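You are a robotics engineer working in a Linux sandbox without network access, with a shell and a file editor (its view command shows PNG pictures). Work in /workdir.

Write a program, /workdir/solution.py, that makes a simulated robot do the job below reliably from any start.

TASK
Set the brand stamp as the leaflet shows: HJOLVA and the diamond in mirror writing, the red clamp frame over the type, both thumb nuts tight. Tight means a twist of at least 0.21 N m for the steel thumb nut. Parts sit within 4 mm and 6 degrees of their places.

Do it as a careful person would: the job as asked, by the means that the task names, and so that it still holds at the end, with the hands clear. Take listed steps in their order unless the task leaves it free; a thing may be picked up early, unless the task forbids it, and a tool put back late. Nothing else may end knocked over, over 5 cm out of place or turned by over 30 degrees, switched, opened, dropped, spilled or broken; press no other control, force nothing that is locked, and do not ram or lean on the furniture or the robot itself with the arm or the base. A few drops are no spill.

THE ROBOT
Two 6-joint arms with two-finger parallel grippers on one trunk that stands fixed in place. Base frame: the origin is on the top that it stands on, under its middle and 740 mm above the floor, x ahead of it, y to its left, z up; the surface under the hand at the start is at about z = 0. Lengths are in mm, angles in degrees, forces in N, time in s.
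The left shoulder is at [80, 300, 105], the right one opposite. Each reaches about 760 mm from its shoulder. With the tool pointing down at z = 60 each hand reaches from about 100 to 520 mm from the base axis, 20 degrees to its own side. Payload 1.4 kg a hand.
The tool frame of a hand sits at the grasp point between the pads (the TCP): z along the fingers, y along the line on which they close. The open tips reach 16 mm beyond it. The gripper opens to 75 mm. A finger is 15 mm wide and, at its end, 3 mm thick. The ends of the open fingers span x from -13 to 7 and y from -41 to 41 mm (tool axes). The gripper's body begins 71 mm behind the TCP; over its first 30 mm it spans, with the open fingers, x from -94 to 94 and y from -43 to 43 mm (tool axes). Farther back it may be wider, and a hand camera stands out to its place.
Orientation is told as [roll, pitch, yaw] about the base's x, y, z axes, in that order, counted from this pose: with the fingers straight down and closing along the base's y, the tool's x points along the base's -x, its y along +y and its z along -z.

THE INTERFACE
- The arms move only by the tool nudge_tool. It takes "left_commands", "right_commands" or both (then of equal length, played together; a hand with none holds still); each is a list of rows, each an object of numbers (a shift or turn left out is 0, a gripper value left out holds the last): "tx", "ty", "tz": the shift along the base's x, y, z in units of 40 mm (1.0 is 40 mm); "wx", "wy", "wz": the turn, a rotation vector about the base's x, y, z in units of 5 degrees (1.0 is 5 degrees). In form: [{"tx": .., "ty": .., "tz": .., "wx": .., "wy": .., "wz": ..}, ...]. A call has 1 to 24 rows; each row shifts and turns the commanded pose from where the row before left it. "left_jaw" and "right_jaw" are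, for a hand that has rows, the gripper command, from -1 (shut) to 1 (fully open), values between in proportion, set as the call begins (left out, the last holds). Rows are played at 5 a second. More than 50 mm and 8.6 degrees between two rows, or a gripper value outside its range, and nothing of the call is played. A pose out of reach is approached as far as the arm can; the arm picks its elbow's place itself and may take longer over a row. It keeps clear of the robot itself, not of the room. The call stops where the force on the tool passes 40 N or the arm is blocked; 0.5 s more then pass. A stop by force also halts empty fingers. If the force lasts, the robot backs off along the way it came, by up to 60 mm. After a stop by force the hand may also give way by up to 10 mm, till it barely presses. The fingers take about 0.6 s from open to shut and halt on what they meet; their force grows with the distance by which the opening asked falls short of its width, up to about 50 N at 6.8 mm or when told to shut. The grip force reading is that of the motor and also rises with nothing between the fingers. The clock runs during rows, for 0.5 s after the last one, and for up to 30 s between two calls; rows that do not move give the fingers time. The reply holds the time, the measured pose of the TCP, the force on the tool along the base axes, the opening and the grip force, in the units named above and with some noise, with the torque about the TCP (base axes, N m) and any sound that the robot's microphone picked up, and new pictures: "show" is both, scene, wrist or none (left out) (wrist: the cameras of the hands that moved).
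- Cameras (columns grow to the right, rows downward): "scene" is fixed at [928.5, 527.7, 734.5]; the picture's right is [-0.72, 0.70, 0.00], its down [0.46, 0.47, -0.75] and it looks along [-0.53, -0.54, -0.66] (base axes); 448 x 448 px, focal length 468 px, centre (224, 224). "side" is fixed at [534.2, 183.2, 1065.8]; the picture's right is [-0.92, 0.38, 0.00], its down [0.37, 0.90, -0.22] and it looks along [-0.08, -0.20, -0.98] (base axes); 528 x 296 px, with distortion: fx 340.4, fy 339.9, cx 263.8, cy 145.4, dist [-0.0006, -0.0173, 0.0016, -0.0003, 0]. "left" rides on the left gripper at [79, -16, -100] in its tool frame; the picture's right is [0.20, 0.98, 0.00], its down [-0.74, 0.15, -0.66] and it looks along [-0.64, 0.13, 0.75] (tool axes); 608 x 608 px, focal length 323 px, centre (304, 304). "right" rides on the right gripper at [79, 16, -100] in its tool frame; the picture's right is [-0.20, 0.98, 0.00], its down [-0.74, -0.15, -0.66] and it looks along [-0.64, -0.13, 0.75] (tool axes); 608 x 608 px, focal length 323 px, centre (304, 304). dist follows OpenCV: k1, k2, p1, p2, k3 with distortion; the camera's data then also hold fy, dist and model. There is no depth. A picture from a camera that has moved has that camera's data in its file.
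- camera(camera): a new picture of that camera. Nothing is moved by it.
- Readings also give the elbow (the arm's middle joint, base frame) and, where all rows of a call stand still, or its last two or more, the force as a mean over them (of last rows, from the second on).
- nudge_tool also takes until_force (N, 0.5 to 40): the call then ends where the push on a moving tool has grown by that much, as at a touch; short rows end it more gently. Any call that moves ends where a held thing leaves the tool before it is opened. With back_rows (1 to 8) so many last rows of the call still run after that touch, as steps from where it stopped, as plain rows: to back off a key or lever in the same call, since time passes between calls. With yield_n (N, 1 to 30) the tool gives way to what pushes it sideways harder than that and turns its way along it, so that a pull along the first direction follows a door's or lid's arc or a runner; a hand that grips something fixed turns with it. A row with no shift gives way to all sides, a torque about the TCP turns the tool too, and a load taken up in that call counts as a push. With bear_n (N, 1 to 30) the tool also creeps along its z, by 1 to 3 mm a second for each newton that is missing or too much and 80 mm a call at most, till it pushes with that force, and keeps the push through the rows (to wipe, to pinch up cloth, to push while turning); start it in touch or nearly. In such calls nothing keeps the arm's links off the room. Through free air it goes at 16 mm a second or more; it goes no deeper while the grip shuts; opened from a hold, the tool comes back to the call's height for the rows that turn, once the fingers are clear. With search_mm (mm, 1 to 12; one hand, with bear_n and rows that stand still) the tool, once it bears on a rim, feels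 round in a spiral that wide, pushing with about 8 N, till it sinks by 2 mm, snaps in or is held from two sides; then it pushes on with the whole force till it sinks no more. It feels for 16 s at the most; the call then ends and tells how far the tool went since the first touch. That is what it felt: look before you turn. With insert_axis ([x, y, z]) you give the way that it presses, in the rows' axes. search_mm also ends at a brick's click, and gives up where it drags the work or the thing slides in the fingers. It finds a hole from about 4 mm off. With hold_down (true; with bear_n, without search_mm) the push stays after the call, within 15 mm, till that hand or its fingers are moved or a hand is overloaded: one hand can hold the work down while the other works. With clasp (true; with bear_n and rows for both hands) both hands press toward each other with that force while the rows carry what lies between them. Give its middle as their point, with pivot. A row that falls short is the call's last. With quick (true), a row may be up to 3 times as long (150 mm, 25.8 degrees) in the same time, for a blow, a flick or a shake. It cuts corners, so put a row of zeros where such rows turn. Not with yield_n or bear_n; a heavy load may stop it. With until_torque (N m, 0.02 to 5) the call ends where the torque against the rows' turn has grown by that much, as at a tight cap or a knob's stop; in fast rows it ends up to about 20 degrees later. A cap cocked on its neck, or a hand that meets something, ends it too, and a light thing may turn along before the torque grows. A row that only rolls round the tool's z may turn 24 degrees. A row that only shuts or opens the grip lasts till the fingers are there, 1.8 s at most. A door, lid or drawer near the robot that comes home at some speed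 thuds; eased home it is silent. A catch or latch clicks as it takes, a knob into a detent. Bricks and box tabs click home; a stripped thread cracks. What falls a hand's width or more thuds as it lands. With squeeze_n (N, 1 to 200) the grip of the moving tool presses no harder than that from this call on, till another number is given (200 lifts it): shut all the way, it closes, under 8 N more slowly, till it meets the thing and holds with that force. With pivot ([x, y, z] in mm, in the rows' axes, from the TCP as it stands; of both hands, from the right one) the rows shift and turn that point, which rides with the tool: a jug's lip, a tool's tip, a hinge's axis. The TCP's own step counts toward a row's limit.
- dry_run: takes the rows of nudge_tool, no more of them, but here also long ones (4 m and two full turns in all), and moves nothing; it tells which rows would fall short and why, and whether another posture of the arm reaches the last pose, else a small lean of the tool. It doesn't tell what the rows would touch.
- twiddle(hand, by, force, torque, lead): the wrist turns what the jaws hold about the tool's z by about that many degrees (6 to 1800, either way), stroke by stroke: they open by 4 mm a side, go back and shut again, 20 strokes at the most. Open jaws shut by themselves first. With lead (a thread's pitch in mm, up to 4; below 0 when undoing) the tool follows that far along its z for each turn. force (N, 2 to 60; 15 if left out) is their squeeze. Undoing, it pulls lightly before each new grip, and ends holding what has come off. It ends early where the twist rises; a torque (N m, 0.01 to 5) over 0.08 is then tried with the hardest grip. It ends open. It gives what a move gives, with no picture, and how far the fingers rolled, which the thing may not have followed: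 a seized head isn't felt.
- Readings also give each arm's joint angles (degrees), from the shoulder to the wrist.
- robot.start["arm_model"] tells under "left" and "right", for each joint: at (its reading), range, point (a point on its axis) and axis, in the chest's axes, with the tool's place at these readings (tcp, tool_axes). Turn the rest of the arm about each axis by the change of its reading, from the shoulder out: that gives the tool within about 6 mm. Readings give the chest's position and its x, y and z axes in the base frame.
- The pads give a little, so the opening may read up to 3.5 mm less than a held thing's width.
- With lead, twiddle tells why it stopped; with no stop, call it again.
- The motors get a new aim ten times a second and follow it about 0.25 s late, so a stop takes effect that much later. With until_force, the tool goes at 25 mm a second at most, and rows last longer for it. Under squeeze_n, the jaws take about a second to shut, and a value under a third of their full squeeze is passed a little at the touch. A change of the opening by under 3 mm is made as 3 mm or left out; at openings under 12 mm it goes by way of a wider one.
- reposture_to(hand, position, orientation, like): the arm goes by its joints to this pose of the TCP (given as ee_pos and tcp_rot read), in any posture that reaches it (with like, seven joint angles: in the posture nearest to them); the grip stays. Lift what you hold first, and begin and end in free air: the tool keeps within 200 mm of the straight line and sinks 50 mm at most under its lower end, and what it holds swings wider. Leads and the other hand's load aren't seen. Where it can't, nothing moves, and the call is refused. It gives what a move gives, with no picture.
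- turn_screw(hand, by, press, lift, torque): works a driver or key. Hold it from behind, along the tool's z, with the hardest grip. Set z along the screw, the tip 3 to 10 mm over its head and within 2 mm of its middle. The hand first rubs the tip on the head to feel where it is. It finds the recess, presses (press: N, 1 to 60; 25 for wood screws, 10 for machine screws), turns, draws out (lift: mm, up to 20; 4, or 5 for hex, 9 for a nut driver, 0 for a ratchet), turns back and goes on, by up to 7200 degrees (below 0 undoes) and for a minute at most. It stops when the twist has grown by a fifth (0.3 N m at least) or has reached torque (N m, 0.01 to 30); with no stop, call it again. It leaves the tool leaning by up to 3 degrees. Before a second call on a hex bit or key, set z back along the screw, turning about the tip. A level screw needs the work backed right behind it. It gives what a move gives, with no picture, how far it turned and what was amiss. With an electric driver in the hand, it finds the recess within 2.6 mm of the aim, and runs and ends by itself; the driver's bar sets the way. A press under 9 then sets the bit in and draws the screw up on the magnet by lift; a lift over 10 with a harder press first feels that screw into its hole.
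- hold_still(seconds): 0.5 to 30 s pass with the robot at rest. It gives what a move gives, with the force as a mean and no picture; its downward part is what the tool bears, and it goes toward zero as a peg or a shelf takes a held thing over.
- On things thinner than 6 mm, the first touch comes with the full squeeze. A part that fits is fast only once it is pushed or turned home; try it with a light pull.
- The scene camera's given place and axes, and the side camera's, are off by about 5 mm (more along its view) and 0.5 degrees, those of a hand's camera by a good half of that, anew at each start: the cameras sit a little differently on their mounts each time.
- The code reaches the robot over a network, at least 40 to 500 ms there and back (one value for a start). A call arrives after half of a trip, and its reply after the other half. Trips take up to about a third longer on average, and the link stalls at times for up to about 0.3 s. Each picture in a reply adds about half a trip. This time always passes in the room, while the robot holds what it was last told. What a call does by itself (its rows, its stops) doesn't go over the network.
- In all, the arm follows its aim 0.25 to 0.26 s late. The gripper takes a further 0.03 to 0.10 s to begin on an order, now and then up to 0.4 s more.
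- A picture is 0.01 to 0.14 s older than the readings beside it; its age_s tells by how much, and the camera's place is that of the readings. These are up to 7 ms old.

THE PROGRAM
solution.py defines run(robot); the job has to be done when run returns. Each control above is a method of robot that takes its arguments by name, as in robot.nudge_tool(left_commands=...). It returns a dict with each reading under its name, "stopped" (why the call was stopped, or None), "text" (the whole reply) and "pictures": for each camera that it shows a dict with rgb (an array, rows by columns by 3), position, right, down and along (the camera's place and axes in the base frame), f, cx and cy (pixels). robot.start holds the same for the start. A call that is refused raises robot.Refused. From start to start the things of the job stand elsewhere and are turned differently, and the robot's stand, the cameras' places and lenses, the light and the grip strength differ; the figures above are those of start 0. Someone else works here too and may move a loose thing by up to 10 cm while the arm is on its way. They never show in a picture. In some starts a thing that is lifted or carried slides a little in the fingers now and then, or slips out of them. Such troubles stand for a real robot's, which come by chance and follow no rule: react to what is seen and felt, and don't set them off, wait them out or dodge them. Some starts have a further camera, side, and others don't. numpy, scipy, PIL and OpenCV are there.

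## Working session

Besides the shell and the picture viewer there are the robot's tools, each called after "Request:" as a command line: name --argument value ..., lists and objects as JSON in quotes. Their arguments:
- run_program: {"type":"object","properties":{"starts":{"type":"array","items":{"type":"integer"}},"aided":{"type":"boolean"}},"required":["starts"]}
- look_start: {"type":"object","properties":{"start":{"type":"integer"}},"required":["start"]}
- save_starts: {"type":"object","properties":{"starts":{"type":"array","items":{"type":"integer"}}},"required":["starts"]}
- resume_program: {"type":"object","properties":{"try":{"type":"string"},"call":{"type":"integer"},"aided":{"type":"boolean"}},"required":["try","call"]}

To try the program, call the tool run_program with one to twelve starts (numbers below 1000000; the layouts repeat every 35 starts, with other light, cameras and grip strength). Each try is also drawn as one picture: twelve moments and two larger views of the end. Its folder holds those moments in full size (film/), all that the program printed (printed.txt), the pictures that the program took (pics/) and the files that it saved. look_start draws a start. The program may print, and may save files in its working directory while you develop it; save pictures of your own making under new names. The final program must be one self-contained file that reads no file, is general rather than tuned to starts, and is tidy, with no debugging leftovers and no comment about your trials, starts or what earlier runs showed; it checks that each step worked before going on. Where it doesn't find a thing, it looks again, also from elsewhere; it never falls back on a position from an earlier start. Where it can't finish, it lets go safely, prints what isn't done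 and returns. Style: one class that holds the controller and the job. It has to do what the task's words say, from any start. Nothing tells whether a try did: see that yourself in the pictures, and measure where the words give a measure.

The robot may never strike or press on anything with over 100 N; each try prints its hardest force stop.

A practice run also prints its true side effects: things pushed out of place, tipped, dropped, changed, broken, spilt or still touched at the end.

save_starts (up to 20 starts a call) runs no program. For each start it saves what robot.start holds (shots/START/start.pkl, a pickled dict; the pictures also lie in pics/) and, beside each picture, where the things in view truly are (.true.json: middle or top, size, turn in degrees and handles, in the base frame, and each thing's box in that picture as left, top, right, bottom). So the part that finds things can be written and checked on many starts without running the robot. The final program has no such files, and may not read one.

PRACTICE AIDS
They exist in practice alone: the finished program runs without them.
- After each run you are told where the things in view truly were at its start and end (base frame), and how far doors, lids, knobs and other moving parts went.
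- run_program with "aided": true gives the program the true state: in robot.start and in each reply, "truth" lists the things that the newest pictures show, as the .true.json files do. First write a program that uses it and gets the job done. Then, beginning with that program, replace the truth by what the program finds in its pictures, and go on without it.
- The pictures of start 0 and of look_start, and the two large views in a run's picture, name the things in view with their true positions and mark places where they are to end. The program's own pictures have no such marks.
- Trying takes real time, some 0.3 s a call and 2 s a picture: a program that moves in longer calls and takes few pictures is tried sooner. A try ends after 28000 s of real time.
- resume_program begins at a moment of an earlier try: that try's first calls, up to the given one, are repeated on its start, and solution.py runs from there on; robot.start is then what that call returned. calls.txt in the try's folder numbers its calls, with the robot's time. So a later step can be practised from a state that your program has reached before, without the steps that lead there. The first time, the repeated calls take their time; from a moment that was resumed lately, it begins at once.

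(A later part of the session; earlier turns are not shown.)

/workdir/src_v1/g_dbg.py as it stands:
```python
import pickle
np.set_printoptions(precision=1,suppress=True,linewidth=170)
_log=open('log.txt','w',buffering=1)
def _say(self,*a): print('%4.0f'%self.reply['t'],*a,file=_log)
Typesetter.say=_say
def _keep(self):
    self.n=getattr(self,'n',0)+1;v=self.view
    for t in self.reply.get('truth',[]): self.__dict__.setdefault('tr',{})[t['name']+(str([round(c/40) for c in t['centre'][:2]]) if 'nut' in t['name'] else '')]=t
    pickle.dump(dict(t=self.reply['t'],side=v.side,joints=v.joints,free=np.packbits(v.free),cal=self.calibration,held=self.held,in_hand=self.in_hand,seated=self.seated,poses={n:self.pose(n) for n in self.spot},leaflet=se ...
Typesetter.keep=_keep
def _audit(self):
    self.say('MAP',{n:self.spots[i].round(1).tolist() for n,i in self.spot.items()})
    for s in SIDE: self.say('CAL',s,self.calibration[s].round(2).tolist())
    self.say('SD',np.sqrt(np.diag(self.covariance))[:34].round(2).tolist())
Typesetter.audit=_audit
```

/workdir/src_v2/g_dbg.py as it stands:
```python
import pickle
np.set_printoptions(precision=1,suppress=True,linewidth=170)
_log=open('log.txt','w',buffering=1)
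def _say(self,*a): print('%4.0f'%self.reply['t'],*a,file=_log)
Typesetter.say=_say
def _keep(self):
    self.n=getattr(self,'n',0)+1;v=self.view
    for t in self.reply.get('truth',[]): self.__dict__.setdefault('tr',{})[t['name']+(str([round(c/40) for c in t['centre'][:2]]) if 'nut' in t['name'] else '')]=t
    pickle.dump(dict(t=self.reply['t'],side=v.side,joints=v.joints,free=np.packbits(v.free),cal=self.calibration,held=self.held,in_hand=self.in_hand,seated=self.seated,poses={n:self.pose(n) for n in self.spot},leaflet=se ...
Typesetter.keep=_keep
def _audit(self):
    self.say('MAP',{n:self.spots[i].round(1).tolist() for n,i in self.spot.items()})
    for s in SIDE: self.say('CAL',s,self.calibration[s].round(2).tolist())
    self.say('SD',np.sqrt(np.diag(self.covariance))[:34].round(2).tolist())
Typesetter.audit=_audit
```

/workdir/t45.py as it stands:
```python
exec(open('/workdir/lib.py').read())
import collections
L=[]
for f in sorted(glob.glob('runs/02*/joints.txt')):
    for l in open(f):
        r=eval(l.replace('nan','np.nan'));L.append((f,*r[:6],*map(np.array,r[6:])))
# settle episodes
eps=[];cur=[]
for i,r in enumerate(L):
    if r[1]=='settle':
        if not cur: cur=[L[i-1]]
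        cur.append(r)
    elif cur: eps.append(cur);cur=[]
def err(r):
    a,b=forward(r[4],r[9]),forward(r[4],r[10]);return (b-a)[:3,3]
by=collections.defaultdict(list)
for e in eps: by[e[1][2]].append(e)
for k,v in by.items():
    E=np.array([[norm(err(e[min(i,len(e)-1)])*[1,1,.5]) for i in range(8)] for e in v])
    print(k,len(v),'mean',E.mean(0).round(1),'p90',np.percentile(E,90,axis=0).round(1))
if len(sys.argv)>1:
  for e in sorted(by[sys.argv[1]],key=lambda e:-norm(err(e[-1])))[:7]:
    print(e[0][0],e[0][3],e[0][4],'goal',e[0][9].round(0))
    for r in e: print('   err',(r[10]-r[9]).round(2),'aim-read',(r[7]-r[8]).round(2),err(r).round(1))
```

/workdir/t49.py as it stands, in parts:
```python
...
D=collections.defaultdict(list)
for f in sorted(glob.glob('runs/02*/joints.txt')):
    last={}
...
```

```bash
cd /workdir && for s in 3 23 2 17 18; do echo "== $s"; grep -v "  saw\|look \|  no \|CHECKPOINT\|cannot get\|blob" runs/021_start$s/log.txt | grep -B3 -A4 "TROUBLE" | cut -c1-150; done; grep "CAL" runs/021_start18/log.txt runs/021_start23/log.txt| cut -c1-200; grep PLAN runs/021_start18/log.txt
```

```text
== 3
 193 PLAN diamond 4.2 left [  3.8  -0.   32.4  31.3  -0.  177.3] 0.0 50.0 True
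 218   pre [-1.   0.5  0.1 -0.1 -0.1  0.2]
 220   shut 25.5
 224 TROUBLE the left arm was stopped: stopped in row 12 (left hand): the held thing left the tool; the commanded pose is now the measured one
 230 PLAN diamond 8.6 left [  3.8  -0.   32.4  31.3  -0.  177.3] 0.0 50.0 True
 242   pre [ 0.6  0.3 -0.2  0.3 -0.   0. ]
 244   shut 25.5
 248 FIT diamond
--
 294   pre [ 0.9  0.9  0.3 -0.1  0.  -0.2]
 296   shut 28.6
 300 RELAY A [ 220.   30.    0.   -0.   -0. -150.] 10
 304 TROUBLE the right arm was stopped: stopped in row 10 (right hand): the held thing left the tool; the commanded pose is now the measured one
 311 PLAN A 8.0 right [  0.    1.9  32.   -7.9  -7.9 -89.8] 0.0 53.0 False
 324   pre [-0.1  0.2 -0.6  0.1 -0.1  0.1]
 326   shut 28.6
 329 RELAY A [ 220.   30.    0.   -0.   -0. -150.] 10
--
 730   pre [-0.8  0.2  0.8 -0.  -0.1 -0.1]
 732   shut 25.5
 735 FIT J
 738 TROUBLE the left arm was stopped: stopped in row 4 (left hand): the held thing left the tool; the commanded pose is now the measured one
 765   astray J [313.1  -3.4  17.6  56.2  98.1  82.9] tilt 99 q 1.00 n 33
 765 PLAN J 16.0 left [  0.    9.9  19.5 -75.6  75.6  65. ] 0.0 44.0 False
 771   astray J [312.   -3.3  16.   58.1  96.6  84. ] tilt 98 q 0.96 n 52
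 777   astray J [311.8  -3.4  16.3  58.2  96.3  84.1] tilt 98 q 1.00 n 60
== 23
 260   rake [708.6 -30.5 -15.3   8.3  -3.7 151. ]
 270   in hand [-10.1  -0.4   0.4  -0.6   6.4   0.4] q 0.73 n 128
 270 RELAY frame [280.   0.   0.   0.   0. 180.] 45
 283 TROUBLE the left arm was stopped: stopped in row 7 (left hand): the held thing left the tool; the commanded pose is now the measured one
 474 MAP {'chase': [468.8, -158.3, -167.1], 'O': [489.0, -43.4, -13.7], 'J': [207.5, 64.9, -48.2], 'H': [376.7, 123.7, -142.1], 'L': [201.4, -60.8, 75
 474 CAL left [0.27, 0.39, -0.35, -3.09, -0.92, -5.01, -12.14, 6.79, 2.82, 0.2, -0.66, -1.28, -0.47, -1.27, -0.28, -0.06, 0.01]
 474 CAL right [0.15, 0.73, 0.13, -0.79, -0.55, -1.41, -0.16, 1.05, -0.21, 0.37, -1.22, 0.73, 0.87, 1.98, -0.14, 0.21, 0.1]
 474 SD [0.15, 0.18, 0.21, 0.2, 0.06, 0.2, 1.03, 1.12, 0.97, 0.1, 0.12, 0.52, 0.54, 0.33, 0.06, 0.13, 0.15, 0.15, 0.22, 0.23, 0.21, 0.09, 0.21, 1.14, 
== 2
 262 PLAN V 7.2 right [  9.8  -0.   31.9  58.6  -0.  170.2] 0.0 50.0 True
 282   pre [ 1.4  0.5  0.4  0.1 -0.1 -0.2]
 284   shut 25.7
 288 TROUBLE the right arm was stopped: stopped in row 11 (right hand): the held thing left the tool; the commanded pose is now the measured one
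 321   astray V [292.  184.6  11.5  93.7  49.6 -89.7] tilt 91 q 1.00 n 37
 321 PLAN V 9.0 left [-11.4   0.   23.2   0.  -61.3   0. ] 0.0 50.0 False
 329   astray V [289.7 184.7  13.8  92.4  47.4 -91.5] tilt 89 q 1.00 n 47
 332   astray V [290.4 184.8  10.9  91.5  48.9 -92.5] tilt 89 q 1.00 n 44
== 17
1021   chase [0. 0. 0.] -0.00 None
1021   seat nut 1 [ 0.3  0.   0.1  0.4 -0.3 -0. ] q 0.88 n 40 ray -0.2
1021 PLAN nut 2 5.7 left [ -5.5   0.   18.9   0.  -30.    0. ] 0.0 52.0 True
1050 TROUBLE the nut 2 was not seen under the hand
1053 PLAN nut 2 5.7 right [ -5.2  -1.9  18.9   5.2 -29.7  19.5] 0.0 52.0 True
1080   pre [-1.1 -0.9  0.5  0.  -0.1  0.1]
1082   shut 26.7
1085 FIT nut 2
== 18
runs/021_start18/log.txt:  90 CAL left [-0.79, 0.1, 0.18, 1.06, 2.58, 0.16, 7.33, -3.09, -2.41, 0.02, -0.95, 2.27, -0.27, 1.96, -0.03, 0.1, 0.03]
runs/021_start18/log.txt:  90 CAL right [-0.11, 0.3, -0.1, -0.97, -0.04, 1.9, -1.46, -1.21, -0.35, 0.1, -1.0, -1.32, -1.32, -0.45, 0.13, -0.22, -0.15]
runs/021_start18/log.txt: 730 CAL left [-0.89, 0.18, 0.26, 0.94, 2.59, 0.13, 7.07, -2.58, -1.25, 0.01, -0.89, 2.12, -0.65, 1.72, -0.09, 0.09, 0.03]
runs/021_start18/log.txt: 730 CAL right [0.18, 0.24, 0.05, -1.36, -0.35, 2.16, -2.66, -2.9, 1.37, -0.17, -0.83, -0.5, -1.14, -1.04, 0.3, -0.3, -0.24]
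runs/021_start23/log.txt:  71 CAL left [0.18, 0.23, -0.31, -3.19, -0.81, -5.12, -12.61, 6.44, 0.78, 0.19, -0.72, -1.48, 0.77, -0.46, -0.17, -0.02, 0.02]
runs/021_start23/log.txt:  71 CAL right [-0.35, 0.29, -0.08, -0.6, -0.17, -1.62, -0.58, 2.45, -1.92, 0.15, -0.95, -0.31, 1.6, 2.8, -0.06, 0.15, 0.1]
runs/021_start23/log.txt: 474 CAL left [0.27, 0.39, -0.35, -3.09, -0.92, -5.01, -12.14, 6.79, 2.82, 0.2, -0.66, -1.28, -0.47, -1.27, -0.28, -0.06, 0.01]
runs/021_start23/log.txt: 474 CAL right [0.15, 0.73, 0.13, -0.79, -0.55, -1.41, -0.16, 1.05, -0.21, 0.37, -1.22, 0.73, 0.87, 1.98, -0.14, 0.21, 0.1]
  90 PLAN diamond 4.0 right [ -3.8   0.   32.4   0.  -20.    0. ] 0.0 50.0 True
 140 PLAN A 9.4 right [ -1.9   0.   32.    0.  -10.    0. ] 0.0 50.0 False
 175 PLAN A 4.8 right [  3.8  -0.   32.4  31.3  -0.  177.3] 0.0 50.0 True
 231 PLAN V 22.9 right [  0.   11.4  30.6 -39.  -39.  -83.7] -13.0 55.2 False
 272 PLAN V 4.0 right [  6.8  -0.   32.4  31.3  -0.  177.3] 0.0 50.0 True
 321 PLAN L 7.0 left [  8.5  -0.   32.4  46.6  -0.  173.9] 0.0 50.0 True
 377 PLAN O 6.8 right [  6.8  -0.   31.9  58.6  -0.  170.2] 0.0 50.0 True
 436 PLAN J 9.8 right [  0.    1.9  32.   -7.9  -7.9 -89.8] 0.0 44.0 False
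 468 PLAN J 4.1 right [  6.8  -0.   32.4  31.3  -0.  177.3] 0.0 50.0 True
```

```bash
cd /workdir && sed -i "s#runs/02\*/joints#runs/021*/joints#" t45.py t49.py && python3 t45.py && python3 t49.py 2>/dev/null | awk '{print}' | sed -n 1,200p | cut -c1-90 | awk 'NR%3==1' | head -30
```

```text
take 84 mean [2.  1.3 1.1 1.1 1.1 1.1 1.1 1.1] p90 [2.8 2.4 1.8 1.7 1.7 1.7 1.7 1.7]
fit_type 54 mean [2.3 1.5 1.1 1.1 1.  0.9 1.  0.9] p90 [3.4 2.5 2.2 1.7 1.4 1.3 1.3 1.3]
put_down 11 mean [2.3 1.7 1.4 1.4 1.4 1.4 1.4 1.4] p90 [2.8 2.6 1.8 1.8 1.8 1.8 1.8 1.8]
fit_frame 4 mean [4.4 2.5 1.1 0.8 0.8 0.8 1.  1. ] p90 [5.6 4.1 1.7 1.  1.1 1.  1.6 1.6]
lower 17 mean [1.9 1.4 1.4 1.3 1.  0.9 0.9 0.8] p90 [3.  2.2 2.6 2.3 1.4 1.5 1.5 1.2]
tighten 83 mean [2.5 1.4 1.1 1.  1.  1.  1.  1. ] p90 [3.7 2.5 2.  1.6 1.6 1.6 1.6 1.6]
draw_chase 2 mean [2.3 1.4 1.4 1.4 1.4 1.4 1.4 1.4] p90 [2.6 1.4 1.4 1.4 1.4 1.4 1.4 1.4]
('021_start15', 'left')
    234 [-1.4  0.4 -1.4  0.2  0.5  0.1] [0.12 0.35 0.33 0.36] [0.1  0.31 0.36 0.29]
    606 [-0.  -0.   1.9 -0.2 -0.2 -0.1] [0.05 0.43 0.22 0.21] [0.04 0.16 0.2  0.23]
('021_start17', 'left')
    421 [-2.8  1.4 -5.2  0.8  1.  -0. ] [0.22 0.74 0.37 0.56] [0.2  0.42 0.38 0.32]
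('021_start17', 'right')
    548 [-1.8 -0.9 -2.7 -0.3  0.5 -0.1] [0.06 0.36 0.44 0.27] [0.06 0.27 0.34 0.24]
('021_start18', 'right')
    295 [-1.5 -0.7 -2.4 -0.2  0.6 -0.1] [0.11 0.45 0.4  0.42] [0.1  0.41 0.38 0.34]
    669 [ 1.3  0.   2.  -0.1 -0.  -0.5] [0.04 0.37 0.74 0.32] [0.   0.01 0.03 0.01]
    378 [-1.2  0.9 -1.5  0.4  0.3 -0.1] [0.08 0.3  0.23 0.4 ] [0.11 0.28 0.21 0.31]
     11 [-0.7 -1.  -0.6 -0.1  0.2  0. ] [0.14 0.22 0.36 0.33] [0.15 0.23 0.33 0.28]
    392 [-1.2 -2.5 -1.4 -0.5  0.3 -0.2] [0.13 0.47 0.42 0.57] [0.15 0.53 0.31 0.42]
    600 [-1.6 -1.7 -2.2 -0.4  0.4 -0.2] [0.07 0.53 0.58 0.35] [0.12 0.56 0.45 0.31]
('021_start23', 'left')
    379 [0. 0. 0. 0. 0. 0.] [nan nan nan nan] [nan nan nan nan]
    233 [-0.   0.2 -0.7  0.   0.1  0.1] [0.19 0.35 0.41 0.34] [0.18 0.34 0.4  0.34]
    757 [-0.7 -0.4 -1.2  0.   0.2 -0.1] [0.09 0.32 0.26 0.16] [0.09 0.27 0.25 0.16]
   1127 [-0.1  0.1 -1.6  0.2  0.2 -0. ] [0.11  nan 0.21 0.19] [0.1   nan 0.16 0.16]
('021_start3', 'right')
    830 [-1.  -0.9 -1.6 -0.3  0.3 -0. ] [0.08 0.35 0.22 0.25] [0.09 0.33 0.15 0.22]
```

```bash
cd /workdir && ls && wc -l src/* && cat build.py && cat src/a_math*
```

```text
all.pkl
base.py
build.py
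cams.pkl
chasefits.pkl
ck.py
crop.py
data.py
e1.py
e2.py
e3.py
e4.py
e5.py
e6.py
e7.py
e8.py
ed.py
fit.py
hand.pkl
jbase.py
kin.py
lib.py
m.py
mont.py
p1.py
p2.py
p3.py
p4.py
p5.py
p6.py
p7.py
pics
pl.py
prep.py
prep2.py
runs
s.py
shots
solution.py
src
src_v1
src_v2
src_v3
start0
t1.py
t10.py
t11.py
t12.py
t13.py
t14.py
t15.py
t16.py
t16b.py
t2.py
t20.py
t21.py
t22.py
t23.py
t24.py
t25.py
t26.py
t3.py
t30.py
t31.py
t32.py
t33.py
t34.py
t35.py
t36.py
t37.py
t38.py
t39.py
t4.py
t40.py
t41.py
t42.py
t43.py
t44.py
t45.py
t46.py
t47.py
t48.py
t49.py
t5.py
t6.py
t7.py
t8.py
t9.py
tab.py
types.pkl
v
vis.py
x1.py
x2.py
x3.py
xr.py
    76 src/a_math.py
    99 src/b_arm.py
   252 src/c_shapes.py
   303 src/d_find.py
   216 src/e_room.py
  1239 src/f_job.py
    34 src/g_dbg.py
  2219 total
import glob,sys,re
src=''.join(open(f).read() for f in sorted(glob.glob('/workdir/src/[a-f]_*.py')))
if 'final' in sys.argv: src=''.join(l for l in src.splitlines(True) if not l.rstrip().endswith('#dbg'))
else: src+='\n'+open('/workdir/src/g_dbg.py').read()
for f in sys.argv[1:]:
    if f.endswith('.py'): src+='\n'+open(f).read()
open('/workdir/solution.py','w').write(src);compile(src,'s','exec');print(len(src.splitlines()),'lines')
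from collections import namedtuple
from contextlib import suppress
from functools import partial

import cv2
import numpy as np
from scipy.spatial.transform import Rotation


# ---------------------------------------------------------------- poses (4 x 4, mm and degrees)
def norm(v):
    return np.linalg.norm(v, axis=-1)


def unit(v):
    return v / np.maximum(norm(v), 1e-9)[..., None]


def pose_of(rotation, position):
    rotation, position = np.asarray(rotation, float), np.asarray(position, float)
    pose = np.zeros(np.broadcast_shapes(rotation.shape[:-2], position.shape[:-1]) + (4, 4))
    pose[..., :3, :3], pose[..., :3, 3], pose[..., 3, 3] = rotation, position, 1
    return pose


def shift(x=0., y=0., z=0.):
    return pose_of(np.eye(3), np.stack(np.broadcast_arrays(x, y, z), -1))


def turn(axis, degrees):
    """A turn about the x (0), y (1) or z (2) axis."""
    angle = np.radians(np.asarray(degrees, float))
    pose, j, k = np.zeros(angle.shape + (4, 4)), (axis + 1) % 3, (axis + 2) % 3
    pose[..., axis, axis] = pose[..., 3, 3] = 1
    pose[..., j, j] = pose[..., k, k] = np.cos(angle)
    pose[..., k, j], pose[..., j, k] = np.sin(angle), -np.sin(angle)
    return pose


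def planar(x, y, yaw):
    return shift(x, y) @ turn(2, yaw)


def yaw_of(pose):
    return np.degrees(np.arctan2(pose[..., 1, 0], pose[..., 0, 0]))


def inv(pose):
    back = np.swapaxes(pose[..., :3, :3], -1, -2)
    return pose_of(back, -(back @ pose[..., :3, 3:])[..., 0])


def app(pose, points):
    place = pose[..., None, :3, 3] if pose.ndim > 2 else pose[:3, 3]
    return np.asarray(points, float) @ np.swapaxes(pose[..., :3, :3], -1, -2) + place


def twist(step):
    """The pose of a shift and a rotation vector."""
    step = np.asarray(step, float)
    return pose_of(Rotation.from_rotvec(step[..., 3:], degrees=True).as_matrix(), step[..., :3])


def untwist(pose):
    return np.concatenate([pose[..., :3, 3], Rotation.from_matrix(pose[..., :3, :3]).as_rotvec(degrees=True)], -1)


def between(a, b, count):
    """Evenly spaced poses on the straight way from a to b, without a."""
    return a @ twist(np.linspace(0, 1, count + 1)[1:, None] * untwist(inv(a) @ b))


def grid(*axes):
    return np.stack(np.meshgrid(*axes, indexing="ij"), -1).reshape(-1, len(axes)).astype(float)
```

```bash
cd /workdir && cat src/b_arm*
```

```text
# ---------------------------------------------------------------- the arms
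SIDE = {"left": 1, "right": -1}
FEET = np.array([(60, 300), (60, -300)])
DOWN = turn(1, 180)
TOOL = shift(166.4, 0, -44) @ turn(1, 90)
MOUNT = {"left": twist([78.8, -16.2, -99.8, -34.357, -27.962, 74.714]),
         "right": twist([78.8, 16.2, -99.8, -29.513, -36.254, 96.824])}
LOW, HIGH = np.array([-115., -35, 4, -88, -88, -118]), np.array([115., 112, 160, 88, 88, 118])
AXES = 2, 1, 1, 1, 2, 0
LINK_MASS = 1.24, .85, .46, .35, .6
LINK_CENTRE = (0, 0, 132), (120, 0, 50), (55, 0, 25), (0, 0, 0), (70, 0, -10)
STIFFNESS = np.radians([80, 80, 80, 10, 10, 10])          # N m a degree
FRICTION = np.array([.36, .3, 1.1, .82, .87, .73])        # degrees by which a joint trails its aim
FRICTION_BY_LOAD = np.array([0, .12, 0, 0, 0, 0])
DROOP = np.array([0, .025, .03, .2, 1, 0])                # degrees a N m that the readings show
BEND = np.array([0, .04, .04, .42, 1.22, .19])            # degrees a N m that they do not show
PLAY = np.array([.18, .06, .02, .04, .06, .08])

# An arm's calibration: joint zeros (6), shift (3) and tilt (2) of its foot, shift (3) and turn (3) of its camera.
CALIBRATION = np.array([0, .35, 0, 0, 0, 0, 0, 0, 0, 0, -.9, 0, 0, 0, 0, 0, 0])
CALIBRATION_SD = np.array([.5, .5, .4, 2, 1.5, 3.5, 12, 12, 6, .35, .4, 2.2, 2.2, 3.5, .2, .2, .2])


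def links(side, q):
    q = np.asarray(q, float)
    frames = [shift(60, 300 * SIDE[side], 105) @ turn(2, q[..., 0])]
    for j, offset in enumerate([(20, 0, 0), (0, 0, 264), (245, 0, 60), (74, 0, 0), (0, 0, 0)], 1):
        frames.append(frames[-1] @ shift(*offset) @ turn(AXES[j], q[..., j] - 90 * (j == 2)))
    return frames


def forward(side, q):
    return links(side, q)[-1] @ TOOL


def inverse(side, pose):
    """Joint angles for a tool pose as the motors read it; NaN out of reach."""
    wrist = pose @ inv(TOOL)
    x, y, z = np.moveaxis(wrist[..., :3, 3] - [60, 300 * SIDE[side], 105], -1, 0)
    q0 = np.degrees(np.arctan2(y, x))
    m = turn(2, -q0) @ wrist
    pitch = np.arctan2(-m[..., 2, 0], m[..., 0, 0])
    out, up = np.hypot(x, y) - 20 - 74 * np.cos(pitch), z + 74 * np.sin(pitch)
    d, upper, fore = np.hypot(out, up), 264, np.hypot(245, 60)
    with np.errstate(invalid="ignore"):
        q1 = np.degrees(np.arctan2(out, up) - np.arccos((d * d + upper ** 2 - fore ** 2) / (2 * d * upper)))
        q2 = np.degrees(np.arccos((d * d - upper ** 2 - fore ** 2) / (2 * upper * fore)) + np.arctan2(60, 245))
    return np.stack([q0, q1, q2, np.degrees(pitch) - q1 - q2 + 90, np.degrees(np.arcsin(np.clip(m[..., 1, 0], -1, 1))),
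                     np.degrees(np.arctan2(-m[..., 1, 2], m[..., 1, 1]))], -1)


def leeway(q):
    """Degrees left to the nearest joint limit or to the stretched elbow."""
    room = np.minimum(np.minimum(q - LOW, HIGH - q).min(-1), (q[..., 2] - 22) / 2)
    return np.nan_to_num(room, nan=-99)


def remoteness(points):
    """How far points lie from the nearer arm's foot."""
    return norm(points[..., None, :2] - FEET).min(-1)


def torques(frames, point, force, joints=6):
    """What a force at a point does to the first joints, in N m."""
    return np.stack([(np.cross(point - f[..., :3, 3], force) * f[..., :3, AXES[j]]).sum(-1) / 1000 * (j < joints)
                     for j, f in enumerate(frames)], -1)


def own_weight(side, q):
    frames = links(side, q)
    return sum(torques(frames, (frames[k] @ shift(*centre))[..., :3, 3], [0, 0, -9.81 * mass], k + 1)
               for k, (mass, centre) in enumerate(zip(LINK_MASS, LINK_CENTRE), 1))


def aim_for_force(side, q, force):
    """How far the aim has to lie beyond the joints for the tool to push with this force."""
    frames = links(side, q)
    return torques(frames, (frames[-1] @ TOOL)[..., :3, 3], force) / STIFFNESS


def rows_through(tools):
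    """The robot's command rows that lead from the first pose through the others."""
    steps = np.c_[np.diff(tools[:, :3, 3], axis=0) / 40, untwist(tools[1:] @ inv(tools[:-1]))[:, 3:] / 5]
    return [dict(zip(("tx", "ty", "tz", "wx", "wy", "wz"), step)) for step in steps.tolist()]


def foot_error(side, calibration):
    foot = shift(60, 300 * SIDE[side])
    return foot @ twist(np.r_[calibration[6:11], 0]) @ inv(foot)


def true_tool(side, q, calibration):
    return foot_error(side, calibration) @ forward(side, q + calibration[:6])


def true_mount(side, calibration):
    return MOUNT[side] @ twist(calibration[11:])
```

```bash
cd /workdir && sed -n 1,420p src/f_job*
```

```text
# ---------------------------------------------------------------- the job
LOOSE = ["chase", *WIDTH, "frame", *NUTS]
RELEASE = {"frame": 68, **dict.fromkeys(NUTS, 37)}       # the opening that lets a fitted part go
TWIST = .34                                              # N m that a nut has to bear, with a margin over the task's
DRAG_STEP = 20
Sighting = namedtuple("Sighting", "side joints pose weight spot quality")


class Typesetter:
    """Drives both arms, keeps a map of the parts and sets the stamp. A step that fails raises RuntimeError."""

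    def __init__(self, robot):
        self.robot, self.reply = robot, robot.start
        self.calibration = {side: CALIBRATION.copy() for side in SIDE}
        self.aim, self.goal, self.trail, self.first = {}, {}, {}, {}
        self.parking, self.working = {}, None
        self.held, self.in_hand = None, None      # the part in the working hand, and its pose in the tool's frame
        self.spots, self.guesses = [], []         # every place (x, y, yaw) where a part has been seen standing
        self.spot = {}                            # for each part on the table, which of these it stands at
        self.seated = {}                          # for each part in the stamp, its pose on the chase
        self.astray = {}                          # for each part that neither stands nor sits right, its pose
        self.last_at, self.glimpsed = {}, {}      # where parts that are off the map were last, and where they seemed to be
        self.confirmed = None                     # the part that a look from a good viewpoint has just found in its place
        self.fallen = set()                       # types that have to be stood on the table before they are fitted
        self.lane = []                            # the room that the chase is about to be drawn through
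        self.relays, self.stud = dict.fromkeys(LOOSE, 0), {}
        self.sightings, self.covariance = [], np.diag(np.tile(CALIBRATION_SD, 2) ** 2)
        self.leaflet, self.surveyed, self.snapshots, self.view = None, False, [], None
        self.tight = set()
        self.target, self.failures = None, []     # the arm and tool pose last aimed for, and those that went wrong

    # ------------------------------------------------------------ moving an arm
    def reading(self, side):
        rotation = Rotation.from_euler("xyz", self.reply[side + "_tcp_rot"], degrees=True).as_matrix()
        return inverse(side, pose_of(rotation @ DOWN[:3, :3], self.reply[side + "_ee_pos"]))

    def joints(self, side):
        q = self.reading(side)
        return q + BEND * own_weight(side, q) - PLAY * np.tanh((self.aim.get(side, q) - q) / .3)

    def tool(self, side):
        return true_tool(side, self.joints(side), self.calibration[side])

    def mount(self, side):
        return true_mount(side, self.calibration[side])

    def joints_for(self, side, tool):
        return inverse(side, inv(foot_error(side, self.calibration[side])) @ tool) - self.calibration[side][:6]

    def opening(self, side):
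        return self.reply[side + "_width"]

    def restate_aim(self, side):
        """Gives the motors their aim outright, as rows only shift it and their small errors add up."""
        tool = forward(side, self.aim[side])
        angles = Rotation.from_matrix(tool[:3, :3] @ DOWN[:3, :3].T).as_euler("xyz", degrees=True)
        with suppress(self.robot.Refused):
            self.reply = self.robot.reposture_to(hand=side, position=tool[:3, 3].tolist(), orientation=angles.tolist(),
                                                 like=list(self.reply[side + "_joint angles"]))

    def take_over(self, side):
        """Makes the pose where the arm stands its aim."""
        q = self.reading(side)
        self.goal[side], self.trail[side] = self.joints(side), np.zeros(6)
        self.aim[side] = np.clip(q - DROOP * own_weight(side, q), LOW + 1, HIGH - 1)
        self.restate_aim(side)

    def play(self, side, aims, opening=None, show="none", **options):
        """Sends the motors through a list of joint aims."""
        aims = np.vstack([self.aim[side], aims])
        tools = forward(side, aims)
        steps = untwist(inv(tools[:-1]) @ tools[1:])
        counts = np.maximum(norm(steps[:, :3]) / 45, norm(steps[:, 3:]) / 8.2).astype(int) + 1
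        aims = np.vstack([aims[0]] + [np.linspace(a, b, n + 1)[1:] for a, b, n in zip(aims, aims[1:], counts)])
        rows = rows_through(forward(side, aims))
        if opening is not None:
            options[side + "_jaw"] = float(np.clip(opening / 37.5 - 1, -1, 1))
        for i in range(0, len(rows), 24):
            options[side + "_commands"] = rows[i:i + 24]
            self.reply = self.robot.nudge_tool(show=show if i + 24 >= len(rows) else "none", **options)
            self.aim[side] = aims[min(i + 24, len(rows))]
            if reason := self.reply["stopped"]:
                self.take_over(side)
                raise RuntimeError(f"the {side} arm was stopped: {reason}")

    def wait(self, side, rows=1, **options):
        self.play(side, [self.aim[side]] * rows, **options)

    def aim_for(self, side, q, trail, force=(0, 0, 0)):
        """The aim that brings the joints to q against gravity and friction, and pushes with a force."""
        weight = own_weight(side, q)
        load = 1.7 * (self.held is not None and self.held not in NUTS)
        return (q - (BEND + DROOP) * weight + trail * (FRICTION + PLAY + FRICTION_BY_LOAD * np.abs(weight))
                + aim_for_force(side, q, np.add(force, [0, 0, load])))

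    def glide(self, side, path, force=(0, 0, 0), **options):
        if leeway(path).min() < -2:
            raise RuntimeError(f"the {side} arm does not reach that far")
        trails = []
        for step in np.diff(np.vstack([self.goal[side], path]), axis=0):
            self.trail[side] = np.clip(self.trail[side] + step / .15, -1, 1)
            trails.append(self.trail[side])
        aims = self.aim_for(side, path, np.array(trails), force)
        self.goal[side] = path[-1]
        self.play(side, np.vstack([aims, aims[-1]]), **options)

    def line(self, side, tool, step=7., **options):
        start = true_tool(side, self.goal[side], self.calibration[side])
        way = untwist(inv(start) @ tool)
        count = int(max(norm(way[:3]), 3 * norm(way[3:])) / step) + 1
        self.glide(side, self.joints_for(side, between(start, tool, count)), **options)

    def push(self, side, force):
        self.glide(side, self.goal[side][None], force=force)

    def swing(self, side, waypoints, **options):
        path = [self.goal[side][None]]
        for q in waypoints:
            start = path[-1][-1]
            tools = forward(side, np.linspace(start, q, 21))
            steps = untwist(inv(tools[:-1]) @ tools[1:]) * 20
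            t = np.linspace(0, 1, int(max(norm(steps[:, :3]).max() / 30, norm(steps[:, 3:]).max() / 6)) + 3)[1:, None]
            path.append(start + (t - .3 * np.sin(2 * np.pi * t) / (2 * np.pi)) * (q - start))
        self.glide(side, np.vstack(path[1:]), **options)
        if np.abs(self.joints(side) - self.goal[side]).max() > 6:
            self.take_over(side)
            raise RuntimeError(f"the {side} arm did not arrive")

    def settle(self, side, tolerance=.8, tries=7):
        """Creeps against the joints' friction until the tool is where it should be."""
        for _ in range(tries):
            wanted, tool = true_tool(side, self.goal[side], self.calibration[side]), self.tool(side)
            miss = (tool - wanted)[:3, 3] * [1, 1, .5]
            if norm(miss) < tolerance and norm(untwist(tool @ inv(wanted))[3:]) < tolerance:
                return
            error = self.goal[side] - self.joints(side)
            way, off = np.sign(error), np.abs(error) > [.08, .2, .2, .15, .2, .3]
            expected = self.aim_for(side, self.goal[side], way)
            further = way * np.maximum(way * self.aim[side] + np.clip(.7 * np.abs(error), .12, 3), way * expected - .4)
            aim = np.where(way == np.sign(self.aim[side] - self.reading(side)), further, expected - .15 * way)
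            self.trail[side] = np.where(off, way, self.trail[side])
            self.play(side, [np.where(off, aim, self.aim[side])] * 3)

    def wiggle(self, side, sideways, down, axes=np.eye(2, 3)):
        """Pushes down and, in turn, toward all sides."""
        aim = self.aim_for(side, self.goal[side], self.trail[side] * [0, 1, 1, 0, 0, 0], [0, 0, -down])
        circle = sideways * np.array(arc(0, 0, 1, 1, 0, 720, 22)) @ axes
        self.play(side, [aim + aim_for_force(side, self.goal[side], force) for force in circle] + [aim])

    # ------------------------------------------------------------ finding a way
    def balls(self, side, opening):
        held = [placed(self.in_hand, part_balls(self.held))] if self.held and side == self.working else []
        return np.vstack([hand_balls(side, opening), *held])

    def other_arm(self, side):
        other = next(s for s in SIDE if s != side)
        balls = arm_balls(other, self.parking.get(other, self.goal[other]), self.calibration[other], hand_balls(other, 14))
        return np.vstack([balls, *[(60, 300 * SIDE[other], z, 55) for z in (20, 90)]])

    def room(self, side, without=()):
        boxes = [box for name in [*self.spot, *self.seated, *self.astray] if name not in without
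                 for box in solids(name, self.pose(name), 0 if name == "chase" or name in self.seated else 3)]
        return Room(boxes, self.leaflet, self.other_arm(side), 0 if self.surveyed else 45)

    def travel(self, side, goal, opening=None):
        if self.working not in (None, side):
            self.park()
        self.working = side
        hand = self.balls(side, max(opening or 0, self.opening(side)))
        waypoints = route(side, self.goal[side], goal, self.calibration[side], hand, self.room(side))
        if waypoints is None:
            raise RuntimeError(f"there is no clear way for the {side} arm")
        self.swing(side, waypoints, opening=opening)
        self.restate_aim(side)

    def approach(self, side, tool, height=HOVER, opening=None):
        """Takes the hand to a pose above a tool pose, and makes sure that the robot lets it go down from there."""
        self.target = side, tool
        self.travel(side, self.joints_for(side, above(tool, height)), opening)
        aims = [self.aim[side], self.aim_for(side, self.joints_for(side, tool), 0)]
        if "body" in self.robot.dry_run(**{side + "_commands": rows_through(forward(side, aims))})["text"]:
            raise RuntimeError(f"the {side} hand would come too close to the robot")

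    def park(self):
        if self.working:
            self.travel(self.working, self.parking[self.working], 14)
        self.working = None

    def strain(self, side, tools):
        """How awkward it is for an arm to come down to each tool pose; infinite out of reach."""
        q = self.joints_for(side, np.stack([tools, above(tools)]))
        room = leeway(q).min(0)
        return np.where(room > 3, 20 / np.maximum(room, 1) + (np.nan_to_num(q[0, ..., 4]) / 35) ** 2, np.inf)

    def effort(self, side, tools, opening, room):
        """The strain, with a cost for tight room on top."""
        cost, opening = self.strain(side, tools), np.broadcast_to(opening, len(tools))
        for arm, failed in self.failures:
            apart = untwist(inv(failed) @ tools)
            cost += 5 * (arm == side) * ((norm(apart[:, :3]) < 30) & (norm(apart[:, 3:]) < 26))
        for width in np.unique(opening):
            i = np.nonzero(np.isfinite(cost) & (opening == width))[0]
            for height in (0, 20, HOVER):
                balls = arm_balls(side, self.joints_for(side, above(tools[i], height)), self.calibration[side], hand_balls(side, width))
                gap = clearance(balls, room)
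                cost[i] += np.where(gap > 0, np.maximum(8 - gap, 0) / 6, np.inf)
                i = i[gap > 0]
        return cost

    # ------------------------------------------------------------ the map
    def pose(self, name):
        if name in self.seated:
            return self.pose("chase") @ self.seated[name]
        return self.astray[name] if name in self.astray else planar(*self.spots[self.spot[name]])

    def forget(self, name):
        """Takes a part off the map. The chase, which others rest on, keeps a place that has yet to be confirmed."""
        pose = self.pose(name)
        self.last_at[name] = pose[:2, 3]
        for places in (self.spot, self.seated, self.astray, self.glimpsed):
            places.pop(name, None)
        if name == "chase":
            self.enter(name, pose)

    def enter(self, name, pose):
        """Gives a part a new place on the table, where no other part can stand."""
        for other in list(self.spot):
            if other not in ("chase", "frame") and name not in ("chase", "frame") and norm((self.pose(other) - pose)[:2, 3]) < 17:
                self.forget(other)
        self.astray.pop(name, None)
        self.spot[name] = len(self.spots)
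        self.spots.append(np.array([pose[0, 3], pose[1, 3], yaw_of(pose)]))
        self.guesses.append(self.spots[-1])

    def misfits(self, sightings, state):
        calibration, spots = dict(zip(SIDE, state[:34].reshape(2, -1))), state[34:].reshape(-1, 3)
        sides, q, seen, weights, spot, _ = (np.array(column) for column in zip(*sightings))
        for side in set(sides):
            i = sides == side
            seen[i] = true_tool(side, q[i], calibration[side]) @ true_mount(side, calibration[side]) @ seen[i]
        return (weights @ untwist(inv(seen) @ planar(*spots[spot].T))[..., None])[..., 0]

    def linearise(self, sightings, state):
        misfits = self.misfits(sightings, state)
        slopes = np.zeros(misfits.shape + state.shape)
        starts = [np.array([17 * (s.side == "right") for s in sightings]), np.array([34 + 3 * s.spot for s in sightings])]
        for start, size in zip(starts, (17, 3)):
            for k in range(size):
                step = np.zeros_like(state)
                step[start + k] = .01
                slopes[np.arange(len(start)), :, start + k] = (self.misfits(sightings, state + step) - misfits) / .01
        return misfits, slopes

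    def state(self):
        return np.concatenate([*self.calibration.values(), *self.spots])

    def solve(self):
        """Adjusts both arms' calibration and all places to all sightings."""
        state, expected = self.state(), np.concatenate([CALIBRATION, CALIBRATION, *self.guesses])
        prior = 1 / np.r_[CALIBRATION_SD, CALIBRATION_SD, [40, 40, 15] * len(self.spots)] ** 2
        for _ in range(3):
            misfits, slopes = self.linearise(self.sightings, state)
            trust = np.minimum(1, 3 / norm(misfits))[:, None]
            slopes, misfits = (slopes * trust[..., None] ** .5).reshape(-1, len(state)), (misfits * trust ** .5).ravel()
            info, pull = slopes.T @ slopes + np.diag(prior), slopes.T @ misfits + prior * (state - expected)
            for k, (side, (q, position)) in enumerate(self.first.items()):
                own = slice(17 * k, 17 * k + 17)
                miss = np.array([true_tool(side, q, c)[:3, 3] - position for c in state[own] + .01 * np.eye(18, 17, -1)])
                slope = (miss[1:] - miss[0]) / .01
                info[own, own] += slope @ slope.T
                pull[own] += slope @ miss[0]
            self.covariance = np.linalg.inv(info)
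            state = state - self.covariance @ pull
        self.calibration, self.spots = dict(zip(SIDE, state[:34].reshape(2, -1))), list(state[34:].reshape(-1, 3))

    def sighting(self, name, fit):
        return Sighting(self.view.side, self.view.joints, fit.pose, fit_weight(fit, SHAPE[name]), self.spot.get(name), fit.quality)

    def surprise(self, name, fit):
        """How badly a fit agrees with the place where the part was: about 6 if it is still there."""
        if name not in self.spot:
            return np.inf
        misfit, slope = (a[0] for a in self.linearise([self.sighting(name, fit)], self.state()))
        covariance = np.diag(np.tile([9., 9, 4], len(self.spots) + 12)[2:])
        covariance[:len(self.covariance), :len(self.covariance)] = self.covariance
        return misfit @ np.linalg.solve(slope @ covariance @ slope.T + np.eye(6), misfit)

    def best_quality(self, name):
        """How well a part has been seen at its place on the map."""
        return max((s.quality for s in self.sightings if s.spot == self.spot.get(name)), default=0)

    def note(self, name, fit):
        """Enters a part that was seen on the table. Returns False if the fit is too poor to overrule the map."""
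        surprise, pose = self.surprise(name, fit), self.camera() @ fit.pose
        self.say("  saw", name, "q %.2f n %d s %.0f" % (fit.quality, fit.count, surprise), untwist(pose) if surprise > 70 else "")  #dbg
        if surprise > 70:
            slight = name in self.spot and norm((pose - self.pose(name))[:2, 3]) < 25
            if slight and norm(app(fit.pose, SHAPE[name].middle)) > 280 and fit.quality < self.best_quality(name) + .05:
                return True
            if fit.quality < min(self.best_quality(name), .87):
                return False
            if self.surveyed and name == "frame" and (pose[2, 3] > 6 or pose[2, 2] < .995):
                self.spot.pop(name, None)
                self.astray[name] = pose
                return True
            self.enter(name, pose)
        self.sightings.append(self.sighting(name, fit))
        return True

    # ------------------------------------------------------------ looking
    def camera(self):
        return true_tool(self.view.side, self.view.joints, self.calibration[self.view.side]) @ self.mount(self.view.side)

    def scene(self, name):
        """The parts that may hide this one in the newest picture, or lie behind it."""
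        back = inv(self.camera())
        names = [*self.seated, "chase"] if "chase" in self.spot else []
        held = [(SHAPE[self.held], inv(self.mount(self.view.side)) @ self.in_hand)] if self.held not in (None, name) else []
        return [(SHAPE[other], back @ self.pose(other)) for other in names if other != name] + held

    def measure(self, name, poses, spread, reaches=(8, 5, 3, 2.5), known=False):
        """The best fit of a part from some poses in the room, if the newest picture bears it out."""
        others = self.scene(name)
        fit = best_fit(self.view, SHAPE[name], [inv(self.camera()) @ pose for pose in poses], spread, others, reaches)
        if fit is None:
            return None
        quality, count, colour = (.77, 17, .45) if name in WIDTH else (.8, 17, .85) if name in NUTS else (.75, 40, .7)
        if (known or name not in NUTS) and fit.quality > .85 and fit.count > 2 * count:
            colour /= 2
        if known and name in ("chase", "frame"):
            quality, count = (.65, 0) if fit.count > 100 else (quality, 20)
        sharp = fit.quality > quality + .1 * (fit.count < 32) and fit.count >= count
        if sharp and agreement(self.view, SHAPE[name], fit.pose, others)[1] > colour:
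            return fit
        self.say("  no", name, "q %.2f n %d" % (fit.quality, fit.count), np.array(agreement(self.view, SHAPE[name], fit.pose, others))) if fit.quality > .6 else None  #dbg
        return None

    def snap(self, side):
        self.wait(side, show="wrist")
        rgb, camera = self.reply["pictures"][side]["rgb"], self.tool(side) @ self.mount(side)
        free = beside_hand(self.mount(side), self.opening(side)) & beside_balls(camera, self.other_arm(side))
        if not self.surveyed:
            self.snapshots.append((side, self.joints(side), rgb, free))
        if self.leaflet is not None:
            free = free & beside_leaflet(camera, self.leaflet)
        self.view = View(side, self.joints(side), balanced(rgb, camera, free), free)
        self.keep()  #dbg

    def same_way_round(self, name, pose):
        turned = name in EITHER_WAY_ROUND and name in self.spot and self.pose(name)[:2, 0] @ pose[:2, 0] < 0
        return pose @ turn(2, 180 * turned)

    def look(self, side, expected=None):
        """Takes a wrist picture and enters all that it shows. Returns the names of the parts that were seen."""
        self.snap(side)
        self.say("look", side)  #dbg
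        if self.held:
            self.check_hand(side)
        camera, fits = self.camera(), {}
        wanted = [name for name in LOOSE if name not in self.seated and name != self.held]
        for name, pose in find_types(self.view, camera):
            if name in wanted and not fits.get(name) and not self.on_chase(pose):
                poses = self.same_way_round(name, pose) @ turn(2, [0, 15, -15, 30, -30] if name == "O" else [0])
                fits[name] = self.measure(name, poses, [15, 15, 15, 4, 4, 6])
                self.glimpsed[name] = pose[:2, 3]
        for name in {"chase", "frame"} & set(wanted):
            pose, share = find_bar(self.view, camera, name)
            found = [self.same_way_round(name, pose)] if share > .4 else []
            poses = [self.pose(name), *found] if name in self.spot else found
            fits[name] = self.measure(name, [pose @ shift(x) for x in (0, 14, -14) for pose in poses], [12, 12, 12, 3, 3, 3])
        fits.update(self.nuts_in_view([name for name in NUTS if name in wanted]))
        seen = [name for name, fit in fits.items() if fit and self.note(name, fit)]
        if expected in self.spot and expected not in seen and (fit := self.follow(expected)) and self.note(expected, fit):
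            seen.append(expected)
        if seen:
            self.solve()
        lost = [name for name in wanted if self.surveyed and name not in self.spot and name not in seen and name != "chase"]
        return seen + [name for name in lost if self.find_astray(name)]

    def find_astray(self, name):
        """Whether the newest picture shows a part that has toppled or has come to lie on top of others."""
        camera = self.camera()
        fit = self.follow(name) if name in self.astray else None
        if name in WIDTH and not (fit and fit.quality > .9):
            parts = [(SHAPE[other], inv(camera) @ self.pose(other)) for other in self.spot] + self.scene(name)
            for pixel, patch in brass_blobs(self.view, parts):
                spot = on_plane(camera, pixel[None], WAIST)[0]
                if norm(spot - camera[:3, 3]) < 450 and abs(spot[1]) < 600:
                    poses, cover = outline_poses(camera, name, pixel, patch, FLOOR * self.on_chase(shift(*spot)))
                    self.say("  blob", spot, "%.2f" % cover)  #dbg
                    if cover > .65:
                        self.glimpsed[name] = spot[:2]
                    if cover > .75 and norm(spot - camera[:3, 3]) < 330:
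                        found = self.measure(name, poses, [7, 7, 7, 8, 8, 8])
                        if found and found.count >= 28 and found.quality > .88 and not (fit and fit.quality > found.quality - .05):
                            fit = found
        elif not fit and name == "frame":
            found = [find_bar(self.view, camera, name, level) for level in (12, 26, 40)]
            fit = self.measure(name, [pose for pose, share in found if share > .4], [12, 12, 12, 10, 8, 4], (14, 8, 5, 3, 2.5))
        elif not fit and name in NUTS:
            poses = [pose for level in (RIM, NUT_HOME, FLOOR + GLYPH_TOP) for pose in find_nuts(self.view, camera, level)
                     if self.on_chase(pose) and not any(norm((pose - self.pose(nut))[:2, 3]) < 20 for nut in self.seated if nut in NUTS)]
            fit = self.measure(name, poses, [8, 8, 8, 8, 8, 1], known=True)
        if fit:
            self.astray[name] = camera @ fit.pose
            self.say("  astray", name, untwist(self.astray[name]), "tilt %.0f q %.2f n %d" % (np.degrees(np.arccos(self.astray[name][2, 2])), fit.quality, fit.count))  #dbg
        return bool(fit)

    def follow(self, name):
        """A part's fit near the pose where it is thought to be."""
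        poses = shift([0, 4, -4, 0, 0], [0, 0, 0, 4, -4]) @ self.pose(name)
        return self.measure(name, poses, [6, 6, 6, 2, 2, 1] if name in NUTS else [6, 6, 6, 3, 3, 4], known=True)

    def share_in_view(self, name):
        return agreement(self.view, SHAPE[name], inv(self.camera()) @ self.pose(name), self.scene(name))[0]

    def on_chase(self, pose):
        return "chase" in self.spot and box_distance(app(inv(self.pose("chase")), pose[:3, 3]), SHAPE["chase"].half) < 5

    def nuts_in_view(self, names):
```

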